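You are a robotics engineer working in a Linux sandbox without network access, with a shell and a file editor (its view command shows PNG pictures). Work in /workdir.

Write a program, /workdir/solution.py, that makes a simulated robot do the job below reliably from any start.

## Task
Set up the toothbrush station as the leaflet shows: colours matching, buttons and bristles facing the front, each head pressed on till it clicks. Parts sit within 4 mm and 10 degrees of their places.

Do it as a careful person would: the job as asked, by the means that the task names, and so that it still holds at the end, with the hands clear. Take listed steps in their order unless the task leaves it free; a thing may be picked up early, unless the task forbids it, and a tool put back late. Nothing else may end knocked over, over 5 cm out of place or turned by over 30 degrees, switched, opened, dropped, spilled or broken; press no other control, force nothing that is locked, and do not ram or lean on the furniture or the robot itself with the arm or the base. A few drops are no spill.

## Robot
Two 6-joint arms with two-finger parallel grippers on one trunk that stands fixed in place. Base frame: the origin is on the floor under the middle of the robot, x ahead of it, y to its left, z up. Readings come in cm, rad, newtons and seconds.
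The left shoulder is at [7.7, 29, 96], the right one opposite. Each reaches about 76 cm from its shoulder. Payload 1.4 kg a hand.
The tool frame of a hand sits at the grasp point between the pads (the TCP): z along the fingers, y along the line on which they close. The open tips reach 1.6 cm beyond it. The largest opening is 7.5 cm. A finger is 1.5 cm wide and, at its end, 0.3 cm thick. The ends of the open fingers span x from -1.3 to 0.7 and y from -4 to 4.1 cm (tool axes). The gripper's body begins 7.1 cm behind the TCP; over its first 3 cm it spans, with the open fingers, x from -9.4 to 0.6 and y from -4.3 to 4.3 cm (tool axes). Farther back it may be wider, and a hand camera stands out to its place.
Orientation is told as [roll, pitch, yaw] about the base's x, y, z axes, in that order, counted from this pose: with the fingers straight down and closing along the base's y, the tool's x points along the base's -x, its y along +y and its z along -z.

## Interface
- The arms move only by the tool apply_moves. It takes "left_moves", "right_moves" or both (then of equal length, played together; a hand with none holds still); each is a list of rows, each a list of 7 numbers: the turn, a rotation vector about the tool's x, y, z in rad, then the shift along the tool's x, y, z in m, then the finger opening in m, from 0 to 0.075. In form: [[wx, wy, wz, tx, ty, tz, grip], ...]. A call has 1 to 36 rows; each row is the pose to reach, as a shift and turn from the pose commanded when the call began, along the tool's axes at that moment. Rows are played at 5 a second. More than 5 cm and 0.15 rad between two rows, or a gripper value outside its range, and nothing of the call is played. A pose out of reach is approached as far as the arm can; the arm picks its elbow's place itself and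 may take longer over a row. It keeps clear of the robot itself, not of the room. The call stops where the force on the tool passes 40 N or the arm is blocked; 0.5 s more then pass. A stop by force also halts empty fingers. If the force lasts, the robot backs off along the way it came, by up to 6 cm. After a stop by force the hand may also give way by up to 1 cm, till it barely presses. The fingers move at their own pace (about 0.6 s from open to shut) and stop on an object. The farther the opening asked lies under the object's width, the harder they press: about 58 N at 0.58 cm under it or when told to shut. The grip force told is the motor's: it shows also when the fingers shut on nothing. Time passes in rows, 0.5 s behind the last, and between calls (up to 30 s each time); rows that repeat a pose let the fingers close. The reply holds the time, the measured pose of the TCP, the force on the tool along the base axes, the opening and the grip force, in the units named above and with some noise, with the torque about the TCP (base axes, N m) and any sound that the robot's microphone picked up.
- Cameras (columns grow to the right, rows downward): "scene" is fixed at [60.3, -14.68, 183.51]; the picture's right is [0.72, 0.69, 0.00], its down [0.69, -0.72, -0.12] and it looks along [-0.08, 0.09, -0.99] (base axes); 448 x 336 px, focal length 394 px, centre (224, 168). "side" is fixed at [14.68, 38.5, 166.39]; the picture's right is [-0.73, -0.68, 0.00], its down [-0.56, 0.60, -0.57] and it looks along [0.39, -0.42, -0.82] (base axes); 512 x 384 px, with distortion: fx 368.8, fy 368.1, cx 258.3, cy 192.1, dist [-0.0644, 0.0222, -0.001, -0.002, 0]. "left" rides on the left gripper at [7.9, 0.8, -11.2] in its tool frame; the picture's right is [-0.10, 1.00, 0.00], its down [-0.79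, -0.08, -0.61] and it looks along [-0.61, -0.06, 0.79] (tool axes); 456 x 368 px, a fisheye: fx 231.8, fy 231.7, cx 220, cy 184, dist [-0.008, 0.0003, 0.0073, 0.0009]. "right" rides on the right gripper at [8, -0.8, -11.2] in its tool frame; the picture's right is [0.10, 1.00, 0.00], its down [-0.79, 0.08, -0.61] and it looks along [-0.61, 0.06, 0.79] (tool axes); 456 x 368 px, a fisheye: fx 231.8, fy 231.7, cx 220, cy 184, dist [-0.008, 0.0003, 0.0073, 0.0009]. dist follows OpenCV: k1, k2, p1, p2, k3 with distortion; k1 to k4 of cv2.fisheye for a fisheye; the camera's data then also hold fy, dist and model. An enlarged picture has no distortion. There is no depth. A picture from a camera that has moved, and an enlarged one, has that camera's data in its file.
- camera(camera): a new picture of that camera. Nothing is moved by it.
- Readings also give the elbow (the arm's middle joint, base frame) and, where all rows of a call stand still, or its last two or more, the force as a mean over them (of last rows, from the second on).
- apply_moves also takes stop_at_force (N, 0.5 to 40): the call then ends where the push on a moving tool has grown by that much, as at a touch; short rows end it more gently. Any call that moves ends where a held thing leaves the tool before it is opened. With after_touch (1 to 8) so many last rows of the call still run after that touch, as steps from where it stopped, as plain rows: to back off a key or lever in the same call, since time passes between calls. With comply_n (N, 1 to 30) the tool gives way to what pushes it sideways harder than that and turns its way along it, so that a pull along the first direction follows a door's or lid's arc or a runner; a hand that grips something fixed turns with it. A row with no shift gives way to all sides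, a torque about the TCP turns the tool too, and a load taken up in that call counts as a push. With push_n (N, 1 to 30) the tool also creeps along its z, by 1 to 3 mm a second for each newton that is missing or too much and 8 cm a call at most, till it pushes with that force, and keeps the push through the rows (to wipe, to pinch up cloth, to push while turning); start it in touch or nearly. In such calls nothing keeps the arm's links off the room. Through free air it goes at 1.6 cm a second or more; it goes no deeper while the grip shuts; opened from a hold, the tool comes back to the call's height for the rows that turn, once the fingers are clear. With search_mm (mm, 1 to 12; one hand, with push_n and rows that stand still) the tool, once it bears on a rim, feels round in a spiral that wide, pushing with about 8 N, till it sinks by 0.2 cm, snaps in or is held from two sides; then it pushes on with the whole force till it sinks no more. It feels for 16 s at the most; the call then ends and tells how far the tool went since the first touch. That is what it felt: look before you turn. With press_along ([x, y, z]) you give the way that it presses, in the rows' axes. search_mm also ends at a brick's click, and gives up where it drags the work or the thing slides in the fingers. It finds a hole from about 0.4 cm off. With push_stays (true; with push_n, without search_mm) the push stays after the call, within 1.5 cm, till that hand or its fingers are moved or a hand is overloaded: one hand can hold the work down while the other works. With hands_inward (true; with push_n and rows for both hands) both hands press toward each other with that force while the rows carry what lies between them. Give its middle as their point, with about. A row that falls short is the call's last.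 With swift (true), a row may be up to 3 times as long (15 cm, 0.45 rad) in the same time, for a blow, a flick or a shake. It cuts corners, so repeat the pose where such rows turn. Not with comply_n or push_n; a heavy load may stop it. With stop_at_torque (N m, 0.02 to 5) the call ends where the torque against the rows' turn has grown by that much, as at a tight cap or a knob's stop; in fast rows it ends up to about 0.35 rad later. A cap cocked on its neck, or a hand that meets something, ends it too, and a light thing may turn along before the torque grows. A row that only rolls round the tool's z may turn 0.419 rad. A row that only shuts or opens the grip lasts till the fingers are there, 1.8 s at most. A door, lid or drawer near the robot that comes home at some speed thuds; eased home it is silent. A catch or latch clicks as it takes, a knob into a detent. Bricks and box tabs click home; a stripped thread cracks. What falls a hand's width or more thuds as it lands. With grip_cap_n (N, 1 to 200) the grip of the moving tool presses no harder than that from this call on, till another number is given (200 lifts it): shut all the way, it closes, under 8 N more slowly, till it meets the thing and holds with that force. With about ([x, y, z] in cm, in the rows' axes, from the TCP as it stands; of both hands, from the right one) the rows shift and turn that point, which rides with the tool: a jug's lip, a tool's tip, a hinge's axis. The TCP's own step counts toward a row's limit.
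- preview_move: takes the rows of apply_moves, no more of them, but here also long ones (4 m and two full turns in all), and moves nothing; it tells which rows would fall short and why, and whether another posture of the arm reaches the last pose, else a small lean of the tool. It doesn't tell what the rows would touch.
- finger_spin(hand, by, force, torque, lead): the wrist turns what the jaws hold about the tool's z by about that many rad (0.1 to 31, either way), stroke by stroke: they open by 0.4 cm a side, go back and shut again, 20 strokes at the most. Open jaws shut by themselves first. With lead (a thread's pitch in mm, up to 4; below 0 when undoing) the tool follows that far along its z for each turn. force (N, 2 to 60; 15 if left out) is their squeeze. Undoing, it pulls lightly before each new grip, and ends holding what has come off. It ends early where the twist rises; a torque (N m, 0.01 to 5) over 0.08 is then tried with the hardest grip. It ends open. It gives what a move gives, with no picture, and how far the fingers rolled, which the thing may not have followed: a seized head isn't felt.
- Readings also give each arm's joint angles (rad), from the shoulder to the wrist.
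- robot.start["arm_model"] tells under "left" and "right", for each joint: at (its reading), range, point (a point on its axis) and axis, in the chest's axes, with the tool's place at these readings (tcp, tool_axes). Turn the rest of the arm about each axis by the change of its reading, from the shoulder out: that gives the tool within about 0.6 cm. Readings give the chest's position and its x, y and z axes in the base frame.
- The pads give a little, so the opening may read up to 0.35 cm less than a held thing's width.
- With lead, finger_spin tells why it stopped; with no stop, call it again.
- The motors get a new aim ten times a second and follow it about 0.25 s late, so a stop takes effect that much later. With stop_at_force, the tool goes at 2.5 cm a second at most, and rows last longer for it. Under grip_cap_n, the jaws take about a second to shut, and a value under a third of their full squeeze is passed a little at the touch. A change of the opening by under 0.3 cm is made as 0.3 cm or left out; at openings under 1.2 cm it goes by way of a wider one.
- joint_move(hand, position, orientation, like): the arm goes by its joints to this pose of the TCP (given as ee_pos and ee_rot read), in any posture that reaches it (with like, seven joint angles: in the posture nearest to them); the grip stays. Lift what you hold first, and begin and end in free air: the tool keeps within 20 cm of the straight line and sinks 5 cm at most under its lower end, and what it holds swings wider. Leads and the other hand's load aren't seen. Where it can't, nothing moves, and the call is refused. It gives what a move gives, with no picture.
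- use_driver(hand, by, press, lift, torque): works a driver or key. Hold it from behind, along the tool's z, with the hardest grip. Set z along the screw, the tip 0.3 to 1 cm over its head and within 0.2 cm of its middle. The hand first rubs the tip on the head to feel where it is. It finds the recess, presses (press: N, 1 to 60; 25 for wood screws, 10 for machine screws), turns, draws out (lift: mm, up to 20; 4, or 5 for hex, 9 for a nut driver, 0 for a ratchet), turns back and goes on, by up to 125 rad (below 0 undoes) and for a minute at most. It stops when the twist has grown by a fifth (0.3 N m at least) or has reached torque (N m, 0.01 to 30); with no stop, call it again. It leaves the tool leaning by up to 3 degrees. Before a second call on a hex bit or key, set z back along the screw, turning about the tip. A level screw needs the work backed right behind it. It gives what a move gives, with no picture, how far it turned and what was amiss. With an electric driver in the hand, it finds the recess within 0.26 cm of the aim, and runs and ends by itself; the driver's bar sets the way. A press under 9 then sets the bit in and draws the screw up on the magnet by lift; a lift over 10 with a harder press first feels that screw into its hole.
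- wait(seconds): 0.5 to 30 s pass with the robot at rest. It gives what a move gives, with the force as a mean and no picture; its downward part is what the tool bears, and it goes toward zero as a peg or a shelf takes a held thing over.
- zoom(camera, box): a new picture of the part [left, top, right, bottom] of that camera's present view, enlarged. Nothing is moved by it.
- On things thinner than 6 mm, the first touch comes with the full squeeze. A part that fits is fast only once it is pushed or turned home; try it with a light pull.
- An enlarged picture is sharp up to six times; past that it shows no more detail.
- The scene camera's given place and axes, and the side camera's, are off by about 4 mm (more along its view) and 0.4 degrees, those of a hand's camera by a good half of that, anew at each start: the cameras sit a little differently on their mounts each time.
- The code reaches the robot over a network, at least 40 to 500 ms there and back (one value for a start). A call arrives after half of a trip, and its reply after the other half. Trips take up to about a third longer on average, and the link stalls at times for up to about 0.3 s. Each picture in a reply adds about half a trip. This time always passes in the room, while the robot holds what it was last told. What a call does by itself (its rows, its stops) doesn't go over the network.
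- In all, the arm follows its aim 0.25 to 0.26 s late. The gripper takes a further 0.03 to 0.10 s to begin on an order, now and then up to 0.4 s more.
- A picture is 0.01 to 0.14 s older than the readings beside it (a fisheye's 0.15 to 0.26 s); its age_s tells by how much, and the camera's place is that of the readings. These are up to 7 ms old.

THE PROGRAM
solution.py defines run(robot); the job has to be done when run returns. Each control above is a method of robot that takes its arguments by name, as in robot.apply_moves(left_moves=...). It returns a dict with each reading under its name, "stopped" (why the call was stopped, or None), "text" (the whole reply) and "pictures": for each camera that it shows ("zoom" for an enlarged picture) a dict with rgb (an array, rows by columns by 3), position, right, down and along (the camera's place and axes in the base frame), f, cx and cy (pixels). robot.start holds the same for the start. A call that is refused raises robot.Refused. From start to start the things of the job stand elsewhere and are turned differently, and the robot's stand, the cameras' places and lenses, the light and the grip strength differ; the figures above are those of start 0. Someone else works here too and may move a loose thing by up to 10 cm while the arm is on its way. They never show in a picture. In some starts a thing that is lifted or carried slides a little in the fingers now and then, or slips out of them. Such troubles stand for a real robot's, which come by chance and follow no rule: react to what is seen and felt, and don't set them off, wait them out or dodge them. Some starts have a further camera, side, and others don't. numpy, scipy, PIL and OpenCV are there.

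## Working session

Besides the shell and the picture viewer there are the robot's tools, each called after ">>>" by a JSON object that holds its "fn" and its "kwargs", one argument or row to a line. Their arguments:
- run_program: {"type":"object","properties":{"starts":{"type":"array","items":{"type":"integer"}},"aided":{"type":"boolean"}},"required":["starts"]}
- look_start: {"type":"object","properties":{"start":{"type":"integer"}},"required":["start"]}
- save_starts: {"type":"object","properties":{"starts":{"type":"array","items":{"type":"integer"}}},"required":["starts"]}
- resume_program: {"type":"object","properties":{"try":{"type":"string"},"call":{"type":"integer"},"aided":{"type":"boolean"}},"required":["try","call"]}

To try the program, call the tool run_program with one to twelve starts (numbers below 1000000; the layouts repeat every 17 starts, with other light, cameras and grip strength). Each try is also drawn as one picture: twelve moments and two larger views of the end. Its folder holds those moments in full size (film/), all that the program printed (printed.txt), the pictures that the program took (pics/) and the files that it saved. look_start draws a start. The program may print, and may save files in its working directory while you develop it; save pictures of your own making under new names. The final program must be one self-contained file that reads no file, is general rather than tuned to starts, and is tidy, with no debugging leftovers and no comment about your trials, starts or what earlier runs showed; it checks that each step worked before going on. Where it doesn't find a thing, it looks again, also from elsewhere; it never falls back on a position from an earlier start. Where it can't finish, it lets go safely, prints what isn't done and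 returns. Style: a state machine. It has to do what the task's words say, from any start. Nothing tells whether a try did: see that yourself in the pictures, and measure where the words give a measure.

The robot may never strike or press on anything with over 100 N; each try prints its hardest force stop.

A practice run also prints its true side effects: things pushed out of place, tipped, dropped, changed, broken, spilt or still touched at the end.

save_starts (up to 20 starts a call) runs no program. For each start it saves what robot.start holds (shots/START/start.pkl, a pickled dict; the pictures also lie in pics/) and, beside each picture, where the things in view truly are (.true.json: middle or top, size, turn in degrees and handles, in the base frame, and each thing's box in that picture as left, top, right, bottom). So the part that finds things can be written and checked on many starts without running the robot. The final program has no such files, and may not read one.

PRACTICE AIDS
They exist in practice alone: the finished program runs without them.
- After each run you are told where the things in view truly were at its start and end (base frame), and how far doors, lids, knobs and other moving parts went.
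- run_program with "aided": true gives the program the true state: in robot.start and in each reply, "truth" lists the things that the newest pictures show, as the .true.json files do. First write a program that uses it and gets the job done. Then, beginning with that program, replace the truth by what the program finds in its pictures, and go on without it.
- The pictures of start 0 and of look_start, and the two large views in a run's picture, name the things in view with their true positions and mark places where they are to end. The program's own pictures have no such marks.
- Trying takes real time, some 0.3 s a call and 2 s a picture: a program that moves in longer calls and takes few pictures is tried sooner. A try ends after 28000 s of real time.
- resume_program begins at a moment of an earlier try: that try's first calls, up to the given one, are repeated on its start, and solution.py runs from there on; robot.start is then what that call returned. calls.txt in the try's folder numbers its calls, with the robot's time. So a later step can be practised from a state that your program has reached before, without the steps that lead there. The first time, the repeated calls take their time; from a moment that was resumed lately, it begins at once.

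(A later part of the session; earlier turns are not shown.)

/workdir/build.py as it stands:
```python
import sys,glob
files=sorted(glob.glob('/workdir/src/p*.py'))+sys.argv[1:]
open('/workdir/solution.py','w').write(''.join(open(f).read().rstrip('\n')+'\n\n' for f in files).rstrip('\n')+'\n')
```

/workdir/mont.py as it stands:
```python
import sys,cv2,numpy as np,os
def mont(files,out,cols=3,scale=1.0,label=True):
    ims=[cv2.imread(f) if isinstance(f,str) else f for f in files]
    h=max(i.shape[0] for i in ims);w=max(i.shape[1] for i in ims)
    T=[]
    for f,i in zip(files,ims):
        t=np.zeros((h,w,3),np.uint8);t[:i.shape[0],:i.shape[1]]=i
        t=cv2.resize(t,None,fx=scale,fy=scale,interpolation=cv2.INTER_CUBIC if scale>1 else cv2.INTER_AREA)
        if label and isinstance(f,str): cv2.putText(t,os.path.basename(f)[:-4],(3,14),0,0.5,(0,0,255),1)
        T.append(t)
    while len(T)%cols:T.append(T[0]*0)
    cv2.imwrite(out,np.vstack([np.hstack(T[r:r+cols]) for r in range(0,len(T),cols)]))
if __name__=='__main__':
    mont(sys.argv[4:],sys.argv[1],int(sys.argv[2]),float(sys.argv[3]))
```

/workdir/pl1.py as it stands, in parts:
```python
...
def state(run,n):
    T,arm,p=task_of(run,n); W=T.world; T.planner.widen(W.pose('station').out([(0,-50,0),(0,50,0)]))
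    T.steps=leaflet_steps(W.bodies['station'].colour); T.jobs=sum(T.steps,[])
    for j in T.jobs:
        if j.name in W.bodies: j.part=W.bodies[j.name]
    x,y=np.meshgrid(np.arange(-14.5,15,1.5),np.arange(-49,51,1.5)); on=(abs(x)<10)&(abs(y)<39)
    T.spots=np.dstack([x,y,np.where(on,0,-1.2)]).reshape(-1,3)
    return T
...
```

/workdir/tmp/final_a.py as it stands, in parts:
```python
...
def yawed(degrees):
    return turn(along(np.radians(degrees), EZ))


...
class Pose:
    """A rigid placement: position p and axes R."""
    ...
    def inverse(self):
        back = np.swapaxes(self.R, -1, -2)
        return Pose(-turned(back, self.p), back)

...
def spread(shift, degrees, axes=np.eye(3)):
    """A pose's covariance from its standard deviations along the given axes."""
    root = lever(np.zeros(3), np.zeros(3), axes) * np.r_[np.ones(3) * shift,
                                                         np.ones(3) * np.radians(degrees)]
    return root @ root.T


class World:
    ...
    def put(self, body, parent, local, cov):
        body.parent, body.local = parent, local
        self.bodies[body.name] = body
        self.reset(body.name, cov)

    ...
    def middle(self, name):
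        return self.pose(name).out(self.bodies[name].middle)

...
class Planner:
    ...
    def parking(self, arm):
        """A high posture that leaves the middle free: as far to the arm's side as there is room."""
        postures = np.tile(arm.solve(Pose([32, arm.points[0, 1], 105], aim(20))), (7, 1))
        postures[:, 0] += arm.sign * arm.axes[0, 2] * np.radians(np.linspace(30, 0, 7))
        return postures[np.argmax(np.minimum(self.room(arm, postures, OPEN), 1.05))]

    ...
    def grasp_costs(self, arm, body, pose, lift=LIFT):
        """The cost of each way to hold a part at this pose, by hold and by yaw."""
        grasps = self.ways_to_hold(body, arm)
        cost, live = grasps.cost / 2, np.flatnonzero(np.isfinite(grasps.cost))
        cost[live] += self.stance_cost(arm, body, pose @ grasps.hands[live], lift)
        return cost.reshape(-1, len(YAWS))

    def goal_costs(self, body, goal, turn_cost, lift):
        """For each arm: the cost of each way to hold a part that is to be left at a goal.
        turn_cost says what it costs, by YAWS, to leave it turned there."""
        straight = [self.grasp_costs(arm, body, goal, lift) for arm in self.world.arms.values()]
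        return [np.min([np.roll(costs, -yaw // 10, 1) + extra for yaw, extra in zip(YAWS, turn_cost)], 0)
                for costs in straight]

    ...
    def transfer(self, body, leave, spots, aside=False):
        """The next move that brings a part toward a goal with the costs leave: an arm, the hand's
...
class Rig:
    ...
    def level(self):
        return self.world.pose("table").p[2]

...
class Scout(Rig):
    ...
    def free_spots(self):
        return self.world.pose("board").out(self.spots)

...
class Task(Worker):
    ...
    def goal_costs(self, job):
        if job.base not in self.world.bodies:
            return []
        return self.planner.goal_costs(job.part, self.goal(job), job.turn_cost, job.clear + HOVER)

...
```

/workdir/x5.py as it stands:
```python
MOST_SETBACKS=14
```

```bash
cd /workdir; cat bt.py; cat bt2.py; cat seq.py; cat src/p4_arm.py
```

```text
# bt.py part : for pictures of held heads (either camera): blue-middle score over spins, against the truth
import sys,re,time
from replay import *
def short(n):
    w=n.split(); return w[0]+'-'+w[3][0] if len(w)>3 else w[0][0]+'H' if len(w)==2 else n
out=[]
for d in sorted(glob.glob('runs/02[6-9]_start*')+glob.glob('runs/03[01]_start*'))[int(sys.argv[1])::2]:
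    run='%d:%s'%(int(d[5:8]),d.split('start')[1]); st=''
    for l in open(d+'/log.txt'):
        if l.startswith('== '): st=l.split()[1]
        if not re.match(r'v\d\d\d',l) or st not in('FETCH','ALIGN'): continue
        n=int(l[1:4])
        for s,q in re.findall(r'\*(head-.):([\d.]+)/',l):
            e=re.search(r' %s d\[[^\]]*\] T\[([^\]]*)\] yaw (-?\d+)/(-?\d+) tilt (\d+)/(\d+)'%s,l)
            if not e or int(e.group(5))>15: continue
            try: T,arm,p=task_of(run,n)
            except Exception as x: continue
            W=T.world; name=[k for k in W.bodies if short(k)==s]
            if not name or not W.carried(name[0]): continue
            b=W.bodies[name[0]]; b.lead=26; b.gripped=b.local; rec={}
            def bt(picture,name):
                return 0
            W.bristles_turn=bt
            m=T.measure(arm,p,[b.name])[0]
            if not m.ok: continue
            spins=np.arange(-45,46,3); brushes=W.pose(b.name)@Pose(R=yawed(spins))@BRUSH
            rgb=cv2.GaussianBlur(p.rgb,(0,0),1.5); blue=(rgb[...,2]-rgb[...,0])/(rgb.sum(2)+0.06); circle=round_about(1,0.3)[0]
            parts=[p.sample(blue,p.project(brushes.out(r*circle+EZ))).mean(1) for r in(0.15,0.3,0.55)]
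            face=dot(brushes.axis,unit(p.eye.p-brushes.p))
            hid=W.hidden(brushes.out(1.1*EZ),p.eye.p,[b.name],[a for a in W.arms.values() if a.side!=b.parent] if b.parent==arm.side else None)
            y=heading((W.pose('station').inverse()@W.pose(b.name)).R[:,0])
            out.append(dict(run=run,n=n,st=st,own=b.parent==arm.side,parts=np.array(parts),face=face,hid=hid,need=wrapped(int(e.group(3))-y),doubt=W.turn_doubt(b.name)[2],q=m.quality,cnt=m.count))
pickle.dump(out,open('tmp/bt%s.pkl'%sys.argv[1],'wb'))
import pickle,numpy as np
np.set_printoptions(precision=2,suppress=True,linewidth=200)
D=pickle.load(open('tmp/bt0.pkl','rb'))+pickle.load(open('tmp/bt1.pkl','rb'))
spins=np.arange(-45,46,3); print(len(D))
rows=[]
for r in D:
    s=np.array([.5,.5,-.7])@r['parts']; s[r['face']<0.2]=0; k=s.argmax()
    rows.append((r['own'],r['face'][15],r['face'][k],s[k],spins[k],r['need'],r['hid'][k]))
R=np.array(rows,float)
for own in(1,0):
  print('own',own)
  for lo,hi in((-1,0.2),(0.2,0.4),(0.4,0.55),(0.55,0.7),(0.7,0.8),(0.8,0.9),(0.9,1.01)):
    k=(R[:,0]==own)&(R[:,1]>=lo)&(R[:,1]<hi); g=k&(R[:,3]>0.04); err=abs(R[g,4]-R[g,5])
    if k.any(): print(' face %.2f-%.2f n%d scored%d'%(lo,hi,k.sum(),g.sum()),'err pct',np.percentile(err,[50,90,100]) if g.any() else '', 'need>7:',(abs(R[k,5])>7).sum(),'applied',(g&(abs(R[:,4])>7)).sum())
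print('--- applied or needed')
for r,x in zip(D,R):
    if (x[3]>0.04 and abs(x[4])>7 and x[0]) or abs(x[5])>9: print(r['run'],r['n'],r['st'],'own' if r['own'] else 'oth','face %.2f %.2f score %.3f spin %d need %.0f hid %d'%tuple(x[1:]),'doubt %.1f'%r['doubt'])
print('--- other camera, scored')
for r,x in zip(D,R):
    if not x[0] and x[3]>0.03: print(r['run'],r['n'],'face %.2f %.2f score %.3f spin %d need %.0f hid %d'%tuple(x[1:]),'q %.2f/%d'%(r['q'],r['cnt']))
print('--- own, not scored or side-on')
for r,x in zip(D,R):
    if x[0] and (x[3]<0.04 or x[1]<0.7) and r['run']!='28:77': print(r['run'],r['n'],r['st'][0],'face %.2f %.2f score %.3f spin %d need %.0f'%tuple(x[1:6]),'q %.2f/%d'%(r['q'],r['cnt']))
from replay import *
import sys,re
def short(n):
    w=n.split(); return w[0]+'-'+w[3][0] if len(w)>3 else w[0][0]+'H' if len(w)==2 else n
def seq(run,first_part,last,verbose=False):
    d=glob.glob('/workdir/runs/%03d_*'%run)[0]; load(run,1); T=Task(Fake(STARTS[d])); W=T.world
    stars={int(l[1:4]):re.findall(r'\*([\w-]+):',l) for l in open(d+'/log.txt') if re.match(r'v\d\d\d',l)}
    for n in range(1,last+1):
        V,a,data,_=load(run,n); arm=T.arms[a.side]
        for h,x in V.arms.items():
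            W.arm_moved(T.arms[h],x.q-T.arms[h].q); T.arms[h].q,T.arms[h].opening=x.q,x.opening
        p=Picture(data,arm.gains); p.eye=W.eye(arm)
        if n<first_part: T.sight_station(arm,p); continue
        if n==first_part:
            for b in V.parts():
                W.put(b,'table',W.pose('table').inverse()@W.pose('station')@V.pose('station').inverse()@V.pose(b.name),V.cov[V.slots[b.name],V.slots[b.name]])
        names=[b.name for b in W.parts() if short(b.name) in stars[n]]
        M=T.measure(arm,p,names)
        for k,m in zip(names,M):
            W.bodies[k].sure|=m.clear
            if verbose: print(n,short(k),'%.2f %.1f'%(m.quality,m.surprise),W.pose('station').into(W.middle(k)),'%.2f'%W.doubt(k,'station',W.middle(k)))
    return T
TRUE={'tH':(1,27.4,-1.2),'pH':(1,21.2,-1.2),'yH':(1,33.6,-1.2),'ring-t':(-5,-18.5,-1.7),'ring-y':(1,-18.5,-1.7),'ring-p':(7,-18.5,-1.7)}
def report(T):
    W=T.world
    for b in W.parts():
        p=W.pose('station').into(W.middle(b.name)); t=TRUE.get(short(b.name))
        if b.kind=='head': t=(round((p[0]-1)/6)*6+1,-25,0.6)
        if t: print('  ',short(b.name),10*(p-t),'%.1f'%(10*W.doubt(b.name,'station',W.middle(b.name))))
    for a in T.arms.values(): print(a.side,'mount',a.errors[MOUNT][:3],np.degrees(a.errors[MOUNT][3:]),'z',np.round(a.errors/ARM_SPREAD,1)[:18])
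if __name__=='__main__':
    report(seq(*map(int,sys.argv[1:4]),True))

# ---------------------------------------------------------------------- arms

JOINTS = [0, 1, 3, 4, 5, 6]
LINK_MASSES = np.array([0.0, 1.4, 1.0, 0.45, 0.35, 0.7])
FRICTION_LAG = np.radians([0.04, 0.22, 0.02, 0.66, 0.38, 0.38])
STIR = np.radians([0.02, 0.02, 0.03, 0.05, 0.05, 0.08])
SERVO_GIVE = np.radians([0.15, 0.15, 0.15, 4.0, 4.0, 4.0])
FOLD = np.array([0, 0, 0, 0.02, 0, 0])  # the camera meets the forearm just before the wrist's end
ELBOW, STRETCHED = 2, 0.42
OPEN = 7.5

# What the readings may be off by: the arm's foot, the joints' zeros, their sag per N m, the
# camera's mount, play in the joints, and a rest that changes slowly with the posture.
FOOT, ZEROS, SAG, MOUNT, PLAY, REST = (slice(k, k + 6) for k in range(0, 36, 6))
ARM_SPREAD = np.r_[0.7, 0.4, 0.4, np.radians([0.5, 1.3, 0.4]),
                   np.radians([0.4, 0.8, 1.3, 2.0, 2.0, 2.5]),
                   np.radians([0.01, 0.08, 0.15, 0.25, 0.35, 0.8]),
                   0.22, 0.22, 0.3, np.radians([0.3, 0.3, 0.3]),
                   np.radians([0.04, 0.03, 0.03, 0.05, 0.09, 0.09]),
                   0.08, 0.08, 0.08, np.radians([0.12, 0.12, 0.12])]


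# A finger in the tool's axes: at each z, the x of its slanted edge and its thickness.
FINGER = np.array([(1.45, -0.9, 0.3), (0.8, -1.4, 0.5), (0, -2.0, 0.7), (-1, -2.75, 0.95),
                   (-2, -3.5, 1.2), (-3.2, -4.9, 1.5), (-4.6, -6.7, 1.8), (-6.1, -9.4, 2.1)])
FINGER_BALLS = np.array([(x, thick / 2, z, thick / 2) for z, back, thick in FINGER for x in
                         np.linspace(back + thick / 2, 0.7 - thick / 2, int(3.7 - back / 3))])
PALM_BALLS = np.array([(x, y, -7.7, 1.4) for x in (-8.2, -6.3, -4.4, -2.5, -0.6) for y in (-3, -1, 1, 3)]
                      + [(-4.4, 0, z, 3.2) for z in (-10.5, -13, -15.5, -18)] + [(-8.3, 0, -10.3, 1.9)])
STALK_BALLS = np.array([(x, 0, -12, 0.7) for x in (-0.5, 1, 2.5, 4, 5.5, 7)] + [(8.5, 0, -12, 1.65)])
FINGERS = slice(0, 2 * len(FINGER_BALLS))


def tool_pose(reply, side):
    spin = Rotation.from_euler("xyz", reply[side + "_ee_rot"]).as_matrix()
    return Pose(reply[side + "_ee_pos"], spin @ FINGERS_DOWN)


class Arm:
    """One arm: its kinematics as read, their estimated errors, and its latest readings."""

    def __init__(self, start, side):
        model, chest = start["arm_model"][side], np.array(start["chest position"])
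        self.side, self.sign = side, 1 if side == "left" else -1
        self.q0 = np.array(model["at"])[JOINTS]
        self.limits = np.array(model["range"])[JOINTS]
        self.points = np.array(model["point"])[JOINTS] + chest
        self.axes = unit(np.array(model["axis"])[JOINTS])
        self.tool0 = Pose(model["tcp"] + chest,
                          Rotation.from_matrix(np.array(model["tool_axes"]).T).as_matrix())
        self.square_up()
        self.lens = start["pictures"][side]
        self.gains = white_balance(self.lens["rgb"])
        self.mount = tool_pose(start, side).inverse() @ camera_pose(self.lens)
        self.errors = np.zeros(len(ARM_SPREAD))
        self.errors[SAG] = np.radians([0, 0.04, 0.05, 0.3, 0.9, 0.3])
        self.q, self.grip = self.q0, OPEN
        self.read(start)
        self.anchor()

    def anchor(self):
        """Notes that the command lies where the arm is, as at the start and after a stop."""
        self.told = self.q
        self.trend, self.bias, self.strain = np.zeros((3, 6))

    def lead(self):
        """How far (cm) the command lies beyond where the tool has got to."""
        return norm(self.chain(self.told)[0].p - self.chain(self.q)[0].p)

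    def square_up(self):
        """Restates the model with the wrist straight and its axes exactly square to each other."""
        straight = np.r_[self.q0[:4], np.pi / 2, self.q0[5]]
        (self.tool0, points, axes), self.q0 = self.chain(straight), straight
        axes[1:4] = unit(square_to(axes[1], axes[0]))
        axes[4] = unit(square_to(axes[4], axes[1]))
        axes[5] = unit(square_to(square_to(axes[5], axes[1]), axes[4]))
        points[4:] = points[4] + dot(points[5] - points[4], axes[4]) * axes[4]
        self.points, self.axes = points[0] + square_to(points - points[0], axes[1]), axes

    def read(self, reply):
        """Takes in a reply's readings and returns how far each joint has moved."""
        q = self.solve(tool_pose(reply, self.side))
        moved, self.q = q - self.q, q
        self.opening = reply[self.side + "_opening"]
        self.force = np.array(reply.get(self.side + "_mean force", reply[self.side + "_force"]))
        return moved

    def chain(self, q):
        """The tool's pose, and each joint's point and axis, for ideal joints at q."""
        turns = turn(along(q - self.q0, self.axes))
        R, p = np.eye(3), np.zeros(3)
        points, axes = np.empty((2,) + q.shape + (3,))
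        for i in range(6):
            points[..., i, :], axes[..., i, :] = R @ self.points[i] + p, R @ self.axes[i]
            R = R @ turns[..., i, :, :]
            p = points[..., i, :] - R @ self.points[i]
        return Pose(p, R) @ self.tool0, points, axes

    def solve(self, tool):
        """The ideal joint angles for a tool pose, elbow up. Beyond reach the elbow is straight."""
        (foot, shoulder, elbow, wrist, centre, _), axes = self.points, self.axes
        moved = tool @ self.tool0.inverse()
        target = moved.out(centre) - foot
        swivel = angle_about(axes[0], centre - foot, target)
        back = turn(along(-swivel, axes[0]))
        R, hinge = back @ moved.R, axes[1]
        aside = np.arcsin(np.clip(dot(R @ axes[5], cross(axes[4], axes[5])), -1, 1))
        pitch = angle_about(hinge, axes[5], R @ axes[5])
        pitched = turn(along(pitch, hinge))
        roll = angle_about(R @ axes[5], pitched @ axes[4], R @ axes[4])
        span = turned(back, target) + foot - pitched @ (centre - wrist) - shoulder
        upper, fore = elbow - shoulder, wrist - elbow
        cos = (dot(span, span) - upper @ upper - fore @ fore) / (2 * norm(upper) * norm(fore))
        bend = np.arccos(np.clip(cos, -1, 1)) - angle_about(hinge, upper, fore)
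        lift = angle_about(hinge, upper + turn(along(bend, hinge)) @ fore, span)
        q = self.q0 + np.stack([swivel, lift, bend, pitch - lift - bend, aside, roll], -1)
        return (q + np.pi) % (2 * np.pi) - np.pi

    def weights(self, q):
        """Roughly the torque (N m) that the arm's own weight puts on each joint."""
        tool, points, axes = self.chain(q)
        ends = np.concatenate([points[..., 1:, :], tool.p[..., None, :]], -2)
        middles = points + np.array([0.5, 0.5, 0.5, 1, 0.2, 0.55])[:, None] * (ends - points)
        borne = np.triu(np.ones((6, 6))) * LINK_MASSES
        moment = borne @ middles - borne.sum(1)[:, None] * points
        return 0.098 * dot(axes, cross(moment, -EZ))

    def bear(self, point, force):
        """Notes the torques (N m) of a force on the tool, at a point given in the tool's axes."""
        tool, points, axes = self.chain(self.q + self.bent(self.q))
        self.strain = dot(axes, cross(tool.out(point) - points, force @ self.foot().R)) / 100

    def bent(self, q):
        return self.errors[ZEROS] + self.errors[PLAY] + self.errors[SAG] * (self.weights(q) + self.strain)

    def foot(self):
        origin = Pose(self.points[0])
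        return origin.nudged(self.errors[FOOT]) @ origin.inverse()

    def frames(self, q):
        """Where the tool and the joints truly are when the joints read q."""
        tool, points, _ = self.chain(q + self.bent(q))
        foot = self.foot()
        return (foot @ tool).nudged(self.errors[REST]), foot.out(points)

    def hand(self):
        return self.frames(self.q)[0]

    def hand_rates(self):
        """How the true tool pose changes with each error."""
        tool, points, axes = self.chain(self.q + self.bent(self.q))
        J = np.vstack([cross(axes, tool.p - points).T, axes.T])
        return np.hstack([lever(self.points[0], tool.p), J, J * (self.weights(self.q) + self.strain),
                          np.zeros((6, 6)), J, np.eye(6)])

    def eye_in_hand(self):
        return self.mount.nudged(self.errors[MOUNT])

    def joints_for(self, hand):
        """The readings at which the tool truly has this pose."""
        q = self.solve(self.foot().inverse() @ hand.nudged(-self.errors[REST]))
        return q - self.bent(q - self.bent(q))

    def leeway(self, q):
        """How far (rad) a posture is from the joints' ends and from a straight elbow."""
        low, high = self.limits.T - (np.minimum(self.errors[ZEROS], 0), np.maximum(self.errors[ZEROS] + FOLD, 0))
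        ends = np.minimum(q - low, high - q).min(-1)
        return np.minimum(ends, q[..., ELBOW] - STRETCHED)

    def gripper_balls(self, opening):
        """The gripper as balls (x, y, z, radius) in the tool's axes; the last is the camera."""
        finger = FINGER_BALLS + (0, opening / 2, 0, 0)
        return np.vstack([finger, finger * (1, -1, 1, 1), PALM_BALLS,
                          STALK_BALLS + (0, self.mount.p[1], 0, 0)])

    @staticmethod
    def link_balls(joints):
        """The links as balls, from the shoulder to the wrist's motor: centres and radii."""
        foot, shoulder, elbow, wrist, centre, _ = np.moveaxis(joints, -2, 0)
        outward = unit(cross(cross(EZ, centre - foot), wrist - centre))
        centres = ([shoulder + k / 6 * (elbow - shoulder) for k in range(6)]
                   + [elbow + k / 7 * (wrist - elbow) for k in range(8)] + [centre + 6.3 * outward])
        return np.stack(centres, -2), np.r_[[4.2] * 6, 5, 4.2, [3.6] * 5, 4.2, 4.1]

    def balls(self):
        """The whole arm as it stands: centres and radii."""
        (hand, joints), gripper = self.frames(self.q), self.gripper_balls(self.opening)
        centres, radii = self.link_balls(joints)
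        return np.vstack([hand.out(gripper[:, :3]), centres]), np.r_[gripper[:, 3], radii]

    def hides(self, points, eye, margin=0.1):
        """Which points lie behind this arm, as the eye sees them."""
        centres, radii = self.balls()
        bulky = (radii > 0.65) & (norm(centres - eye) > 4)
        centres, way = centres[bulky] - eye, unit(points - eye)
        depth = way @ centres.T
        hidden = ((dot(centres, centres) - depth ** 2 < (radii[bulky] + 0.4) ** 2) & (depth > 0)
                  & (depth < norm(points - eye)[:, None])).any(1)
        hand = self.hand()
        way, eye = (points - eye) @ hand.R, hand.into(eye)
        for side in (-1, 1):
            normals = np.array([EX, EZ, [-0.8, 0, 0.6], -EZ, -side * EY, [0, side, 0.24]])
            limits = np.array([0.7, 1.6, 1.6, 7.1, -self.opening / 2, self.opening / 2 + 0.7])
            rate = way @ normals.T
            t = (limits + margin - normals @ eye) / np.where(abs(rate) < 1e-9, 1e-9, rate)
            hidden |= np.where(rate < 0, t, 0).max(1) < np.where(rate >= 0, t, 1.03).min(1)
        return hidden

    def window(self, points):
        """The box in the fisheye picture whose enlargement shows these points."""
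        at = (self.hand() @ self.eye_in_hand()).into(points)
        flat = np.clip(at[:, :2] / np.maximum(at[:, 2:], 1.0), (-1.2, -1.1), (1.2, 0.8))
        middle = (flat.min(0) + flat.max(0)) / 2
        half = np.maximum(np.ptp(flat, axis=0) / 2, 0.6 * max(np.ptp(flat, axis=0).max() / 2, 0.25))
        corners = middle + half * np.array([[(-1, -1), (-1, 1)], [(1, -1), (1, 1)]])
        radius = np.maximum(norm(corners), 1e-6)
        bent = along(self.lens["f"] * np.arctan(radius) / radius, corners) + (self.lens["cx"], self.lens["cy"])
        box = [bent[0, :, 0].max(), bent[:, 0, 1].max(), bent[1, :, 0].min(), bent[:, 1, 1].min()]
        return [int(round(v)) for v in np.clip(box, 0, self.lens["rgb"].shape[1::-1] * 2)]
```

```bash
cd /workdir; ls runs | tr '\n' ' ' | cut -c1-3000; python3 build.py dev.py x5.py; wc -l solution.py
```

```text
002_start12 003_start9 004_start9 005_start0 005_start13 005_start9 006_start2 006_start4 006_start6 007_start0 008_start0 008_start5 009_start5 010_start5 011_start0 012_start9 013_start9 014_start9 015_start9 016_start9 017_start9 018_start5 018_start9 019_start9 020_start1 020_start11 020_start6 020_start8 021_start0 021_start1 021_start11 021_start12 021_start2 021_start3 021_start4 021_start7 022_start0 022_start10 022_start13 022_start14 022_start2 022_start5 023_start15 023_start16 023_start19 023_start21 023_start22 023_start25 023_start28 023_start30 024_start0 024_start1 024_start10 024_start11 024_start3 024_start5 024_start7 024_start8 025_start34 025_start37 025_start38 025_start41 025_start42 025_start44 025_start45 025_start46 026_start0 026_start1 026_start10 026_start11 026_start3 026_start5 026_start7 026_start8 027_start51 027_start52 027_start53 027_start55 027_start56 027_start57 027_start58 027_start59 027_start60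 027_start62 027_start64 027_start66 028_start67 028_start68 028_start69 028_start70 028_start71 028_start72 028_start73 028_start74 028_start75 028_start76 028_start77 028_start78 029_start68 029_start73 029_start76 029_start77 030_start79 030_start80 030_start81 030_start82 030_start83 030_start84 030_start85 030_start86 030_start87 030_start88 030_start89 030_start90 031_start100 031_start101 031_start84 031_start91 031_start92 031_start93 031_start94 031_start95 031_start96 031_start97 031_start98 031_start99 032_start102 032_start103 032_start104 032_start105 032_start106 032_start107 032_start108 032_start109 032_start110 032_start111 032_start112 032_start113 033_start114 033_start115 033_start116 033_start117 033_start118 033_start119 033_start120 033_start121 033_start123 033_start125 033_start127 033_start130 
2796 solution.py
```

View /workdir/runs/033_start123/film.png

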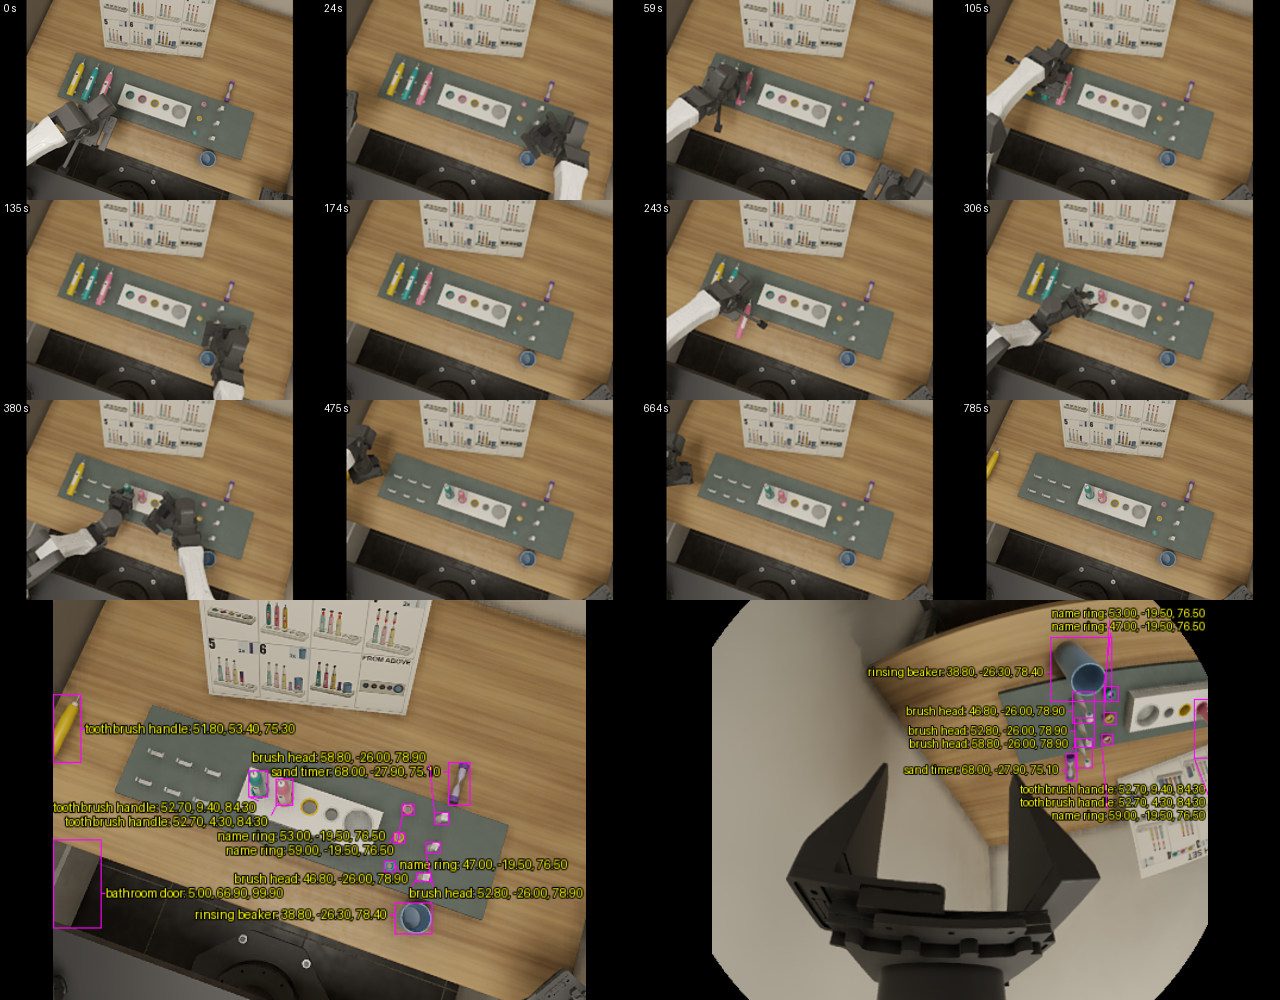

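```bash
cd /workdir; ls runs/033_start123/pics | tail -70 | tr '\n' ' '; grep -n "survey\|SURVEY\|table \|board \|leaflet" runs/030_start89/log.txt | head; grep -n "^== \|^v" runs/030_start89/log.txt | sed -n 30,90p | cut -c1-150
```

```text
379_zoom.json 379_zoom.png 383_zoom.json 383_zoom.png 384_zoom.json 384_zoom.png 387_zoom.json 387_zoom.png 388_zoom.json 388_zoom.png 391_zoom.json 391_zoom.png 392_zoom.json 392_zoom.png 396_zoom.json 396_zoom.png 397_zoom.json 397_zoom.png 400_zoom.json 400_zoom.png 401_zoom.json 401_zoom.png 404_zoom.json 404_zoom.png 405_zoom.json 405_zoom.png 409_zoom.json 409_zoom.png 410_zoom.json 410_zoom.png 413_zoom.json 413_zoom.png 414_zoom.json 414_zoom.png 417_zoom.json 417_zoom.png 418_zoom.json 418_zoom.png 421_zoom.json 421_zoom.png 422_zoom.json 422_zoom.png 425_zoom.json 425_zoom.png 426_zoom.json 426_zoom.png 429_zoom.json 429_zoom.png 433_zoom.json 433_zoom.png 437_zoom.json 437_zoom.png 440_zoom.json 440_zoom.png 445_zoom.json 445_zoom.png 448_zoom.json 448_zoom.png 452_zoom.json 452_zoom.png 455_zoom.json 455_zoom.png 460_zoom.json 460_zoom.png 463_zoom.json 463_zoom.png 467_zoom.json 467_zoom.png 470_zoom.json 470_zoom.png 1:== SURVEY #0  cpu1 real0
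64:    table [ 0.    0.   73.64] -5.1046122791831294e-05
66:    board [53.   -0.79 74.82] 0.03882689311187448
67:    leaflet [74.49  7.22 73.61] 12.03882620224499
84:== SEARCH #61 ring-t cpu48 real333
88:v028 #65 r f994 hand 0.36 0.19 station:1.00/1/20 *ring-t:1.00/1/57 ring-y:1.00/1/44 ring-t d[-4.6 -0.8 -1.7] T[-2  0  2] yaw -72/0 tilt 1/0
90:== SEARCH #65 ring-p cpu48 real338
93:v029 #68 r f1054 hand 0.10 0.11 board:1.00/1/23 *ring-p:1.00/1/59 ring-p d[-1.4  0.3  0.1] T[-1 -1  2] yaw -87/0 tilt 1/0
95:== SEARCH #68 ring-y cpu49 real343
98:v030 #71 r f1048 hand 0.08 0.10 board:1.00/1/14 *ring-y:1.00/1/59 ring-p:0.98/1/47 ring-y d[-1.8  0.2 -1.3] T[-2  0  2] yaw 85/0 tilt 1/0
100:== SEARCH #71 head-t cpu49 real347
103:v031 #74 r f763 hand 0.04 0.12 station:1.00/0/24 board:1.00/1/11 *head-t:0.99/1/129 beaker:1.00/7/86 ring-p:1.00/1/25 ring-y:1.00/1/22 head-p:0.85
105:== SEARCH #74 head-p cpu52 real363
108:v032 #77 r f683 hand 0.10 0.16 station:1.00/1/30 *head-p:0.99/2/102 ring-t:1.00/1/22 ring-p:1.00/1/28 ring-y:1.00/0/14 head-t:0.95/2/55 head-y:0.9
110:== SEARCH #77 head-y cpu55 real376
113:v033 #80 r f685 hand 0.13 0.08 station:1.00/1/16 board:1.00/1/20 *head-y:0.98/0/109 timer:0.68/2/25 ring-p:1.00/1/19 ring-y:1.00/1/12 head-p:0.98/
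115:== SEARCH #80 timer cpu57 real394
118:v034 #83 r f608 hand 0.14 0.17 board:0.86/1/14 *timer:0.90/2/41 timer d[-0.7 -0.6 -3.5] T[-1  0  2] yaw -90/179 tilt 91/90
120:== SEARCH #83 beaker cpu58 real398
123:v035 #86 r f526 hand 0.10 0.25 station:1.00/1/27 board:1.00/2/30 *beaker:0.86/5/182 timer:0.73/2/22 ring-t:1.00/1/18 ring-p:0.87/1/15 ring-y:0.94/
125:== PLAN #86  cpu59 real405
127:== FETCH #86 pH cpu69 real455
131:v036 #90 l f456 hand 0.15 0.14 station:0.79/1/29 board:1.00/1/15 *pH:0.96/1/236 tH:1.00/2/144 pH d[-0.1 -0.  -0.1] T[-1  0  0] yaw -87/0 tilt 90/9
135:v037 #94 l f405 hand 0.17 0.06 station:1.00/3/20 *pH:0.97/3/225 tH:0.74/1/66 pH d[-0.1 -0.1 -0.2] T[-1  0  0] yaw -86/0 tilt 90/90
140:v038 #99 l f374 hand 0.17 0.13 station:0.96/3/45 board:0.95/2/19 *pH:0.97/4/148 tH:0.99/2/154 pH d[1.7 0.8 0.8] T[0 0 0] yaw -95/0 tilt 90/90
142:== STAGE #99 pH cpu70 real469
145:v039 #102 l f275 hand 0.05 0.28 station:0.96/2/47 board:0.87/1/15 *pH:0.79/1/112 tH:0.92/1/61 yH:0.92/1/25 pH d[-0.  -0.5 -0.3] T[-1  0  1] yaw -1
167:== SEARCH #114 pH cpu71 real480
170:v040 #117 l f410 hand 0.17 0.22 station:0.95/2/40 board:0.94/1/17 *pH:1.00/1/189 tH:1.00/2/35 pH d[ 1.1 -1.1  0.5] T[-1  0  0] yaw 1/0 tilt 82/81
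172:== PLAN #117  cpu73 real485
174:== FETCH #117 pH cpu74 real488
177:v041 #120 l f398 hand 0.22 0.32 station:1.00/4/15 board:1.00/1/15 *pH:1.00/2/217 tH:0.77/1/13 pH d[-0.1  0.2  0.2] T[-1  0  0] yaw -2/0 tilt 81/81
181:v042 #124 l f332 hand 0.09 0.05 *pH:0.96/2/191 pH d[-0.  0.  0.] T[-1  0  0] yaw -2/0 tilt 81/81
187:v043 #130 l f309 hand 0.05 0.09 station:0.98/1/42 board:0.80/1/15 *pH:0.97/1/114 tH:0.98/1/50 pH d[ 0.  -0.2  0.1] T[-1 -1  1] yaw 8/0 tilt 82/82
189:== CARRY #130 pH cpu75 real498
192:== ALIGN #132 pH cpu75 real504
194:v044 #134 l f287 hand 0.15 0.11 *station:0.89/2/183 *pH:0.98/1/122 pH d[ 1.2 -0.9 -1.4] T[ 1 -1  0] yaw -0/0 tilt 1/1
195:v045 #135 r f554 hand 0.18 0.04 *station:0.99/2/135 board:1.00/2/73 *pH:0.92/1/93 tH:0.86/1/42 yH:0.94/1/16 pH d[-0.6  0.1  0.1] T[ 0 -1  0] yaw -
197:== INSERT #135 pH cpu76 real507
225:== RELEASE #148 pH cpu76 real514
231:v046 #153 l f417 hand 0.07 0.11 *station:0.00/0/0 *pH:0.98/1/203 pH d[ 0.2 -0.5  0.3] T[0 0 1] yaw 0/1 tilt 0/0
232:v047 #154 r f665 hand 0.03 0.01 *station:1.00/1/161 board:1.00/2/64 *pH:0.98/1/106 tH:0.91/1/34 yH:0.89/1/19 pH d[0.3 0.1 0.1] T[1 0 1] yaw 0/1 ti
234:== PLAN #154  cpu77 real519
236:== FETCH #154 tH cpu80 real531
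240:v048 #158 l f449 hand 0.03 0.08 *tH:0.96/1/236 yH:0.99/1/139 tH d[-0. -0.  0.] T[-1  0  0] yaw -88/0 tilt 90/90
244:v049 #162 l f409 hand 0.17 0.16 *tH:0.75/3/229 yH:0.90/1/70 tH d[-0. -0.  0.] T[-1  0  0] yaw -88/0 tilt 90/90
250:v050 #168 l f374 hand 0.08 0.12 board:1.00/1/18 *tH:0.79/4/149 yH:0.99/1/153 tH d[1.4 0.3 0.4] T[-1  0  1] yaw -117/0 tilt 92/91
252:== STAGE #168 tH cpu82 real543
255:v051 #171 l f277 hand 0.04 0.08 station:1.00/1/42 board:0.93/1/15 *tH:0.77/2/111 yH:0.79/2/39 tH d[0.4 0.4 0.3] T[0 0 0] yaw 4/0 tilt 83/82
277:== SEARCH #183 tH cpu83 real556
280:v052 #186 l f418 hand 0.11 0.20 station:0.82/1/22 board:0.85/1/20 *tH:1.00/2/181 tH d[ 0.  -1.6  1.3] T[-1  0  1] yaw 4/0 tilt 83/83
282:== PLAN #186  cpu85 real564
284:== FETCH #186 tH cpu86 real566
287:v053 #189 l f403 hand 0.18 0.11 *tH:0.98/3/217 tH d[-0.2 -0.2  0.2] T[-2  0  1] yaw 2/0 tilt 83/83
291:v054 #193 l f327 hand 0.06 0.03 *tH:0.87/1/181 tH d[-0. -0.  0.] T[-2  0  1] yaw 1/0 tilt 83/83
298:v055 #200 l f308 hand 0.08 0.21 station:1.00/2/14 *tH:0.92/1/104 tH d[-0.3 -0.4 -0.6] T[-1  1  2] yaw -9/0 tilt 83/83
300:== CARRY #200 tH cpu87 real576
303:== ALIGN #202 tH cpu88 real582
305:v056 #204 l f295 hand 0.03 0.15 *station:0.82/1/114 *tH:0.91/1/93 pH:1.00/1/128 tH d[ 0.1 -0.  -0.2] T[-1  0  0] yaw 0/1 tilt 1/1
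306:v057 #205 r f517 hand 0.13 0.04 *station:0.97/1/63 board:1.00/1/13 *tH:0.93/2/27 pH:0.87/1/108 tH d[ 0.3 -0.2 -0.1] T[0 0 0] yaw 0/1 tilt 1/1
308:== INSERT #205 tH cpu89 real587
348:== RELEASE #224 tH cpu89 real598
354:v058 #229 l f418 hand 0.03 0.11 *station:0.97/1/96 *tH:0.98/1/207 pH:1.00/1/130 tH d[-0.  -0.3  0.2] T[0 0 1] yaw 0/0 tilt 0/0
355:v059 #230 r f635 hand 0.02 0.07 *station:1.00/1/78 board:1.00/1/13 *tH:0.89/2/54 pH:0.85/1/131 yH:1.00/1/30 tH d[ 0.9 -0.1  0.2] T[1 0 1] yaw 0/0 
357:== PLAN #230  cpu89 real603
```

```bash
cd /workdir; cat > pl9.py <<'E'
from pl1 import *
T=state('30:89',59); W=T.world; P=T.planner
j=T.steps[0][2]; print(j.name, W.middle(j.name), W.pose(j.name).R)
for a in W.arms.values(): a.q=P.parking(a)
for left in (48,50,52,54,56,58,60,62,65,70):
    P.sides[1]=left
    for yaw in (0,):
        R=yawed(yaw)@np.array([[0,0,1],[0,-1,0],[1,0,0]]).astype(float)
        pose=Pose(np.array([51.8,53.4,T.level()+1.3])-R@j.part.middle,R)
        W.put(j.part,'table',W.pose('table').inverse()@pose,spread(.1,1))
        c=P.grasp_costs(W.arms['left'],j.part,pose)
        m=P.transfer(j.part,T.goal_costs(j),T.free_spots())
        print(left,yaw,np.isfinite(c).sum(),c.min(),m and (m[0].side,m[1].p,m[2] and m[2].p))
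E
python3 pl9.py; cd runs/033_start123/pics; ls *.png | wc -l; python3 /workdir/mont.py /workdir/tmp/m.png 4 0.7 455_zoom.png 460_zoom.png 463_zoom.png 467_zoom.png 470_zoom.png 421_zoom.png 425_zoom.png 417_zoom.png
```

```text
yellow handle [52.6  32.93 76.86] [[ 0.01 -0.    1.  ]
 [-0.05  1.    0.  ]
 [-1.   -0.05  0.01]]
48 0 0 inf None
50 0 0 inf None
52 0 0 inf None
54 0 0 inf None
56 0 0 inf None
58 0 0 inf None
60 0 0 inf None
62 0 75 1.1648533434026642 ('left', array([0.75, 0.  , 8.5 ]), array([32.63, 16.89, 75.15]))
65 0 75 0.5933422757056079 ('left', array([0.75, 0.  , 7.3 ]), array([32.61, 16.89, 75.15]))
70 0 75 0.5933422757056079 ('left', array([0.72, 0.  , 5.27]), array([32.7 , 16.57, 75.15]))
140
```

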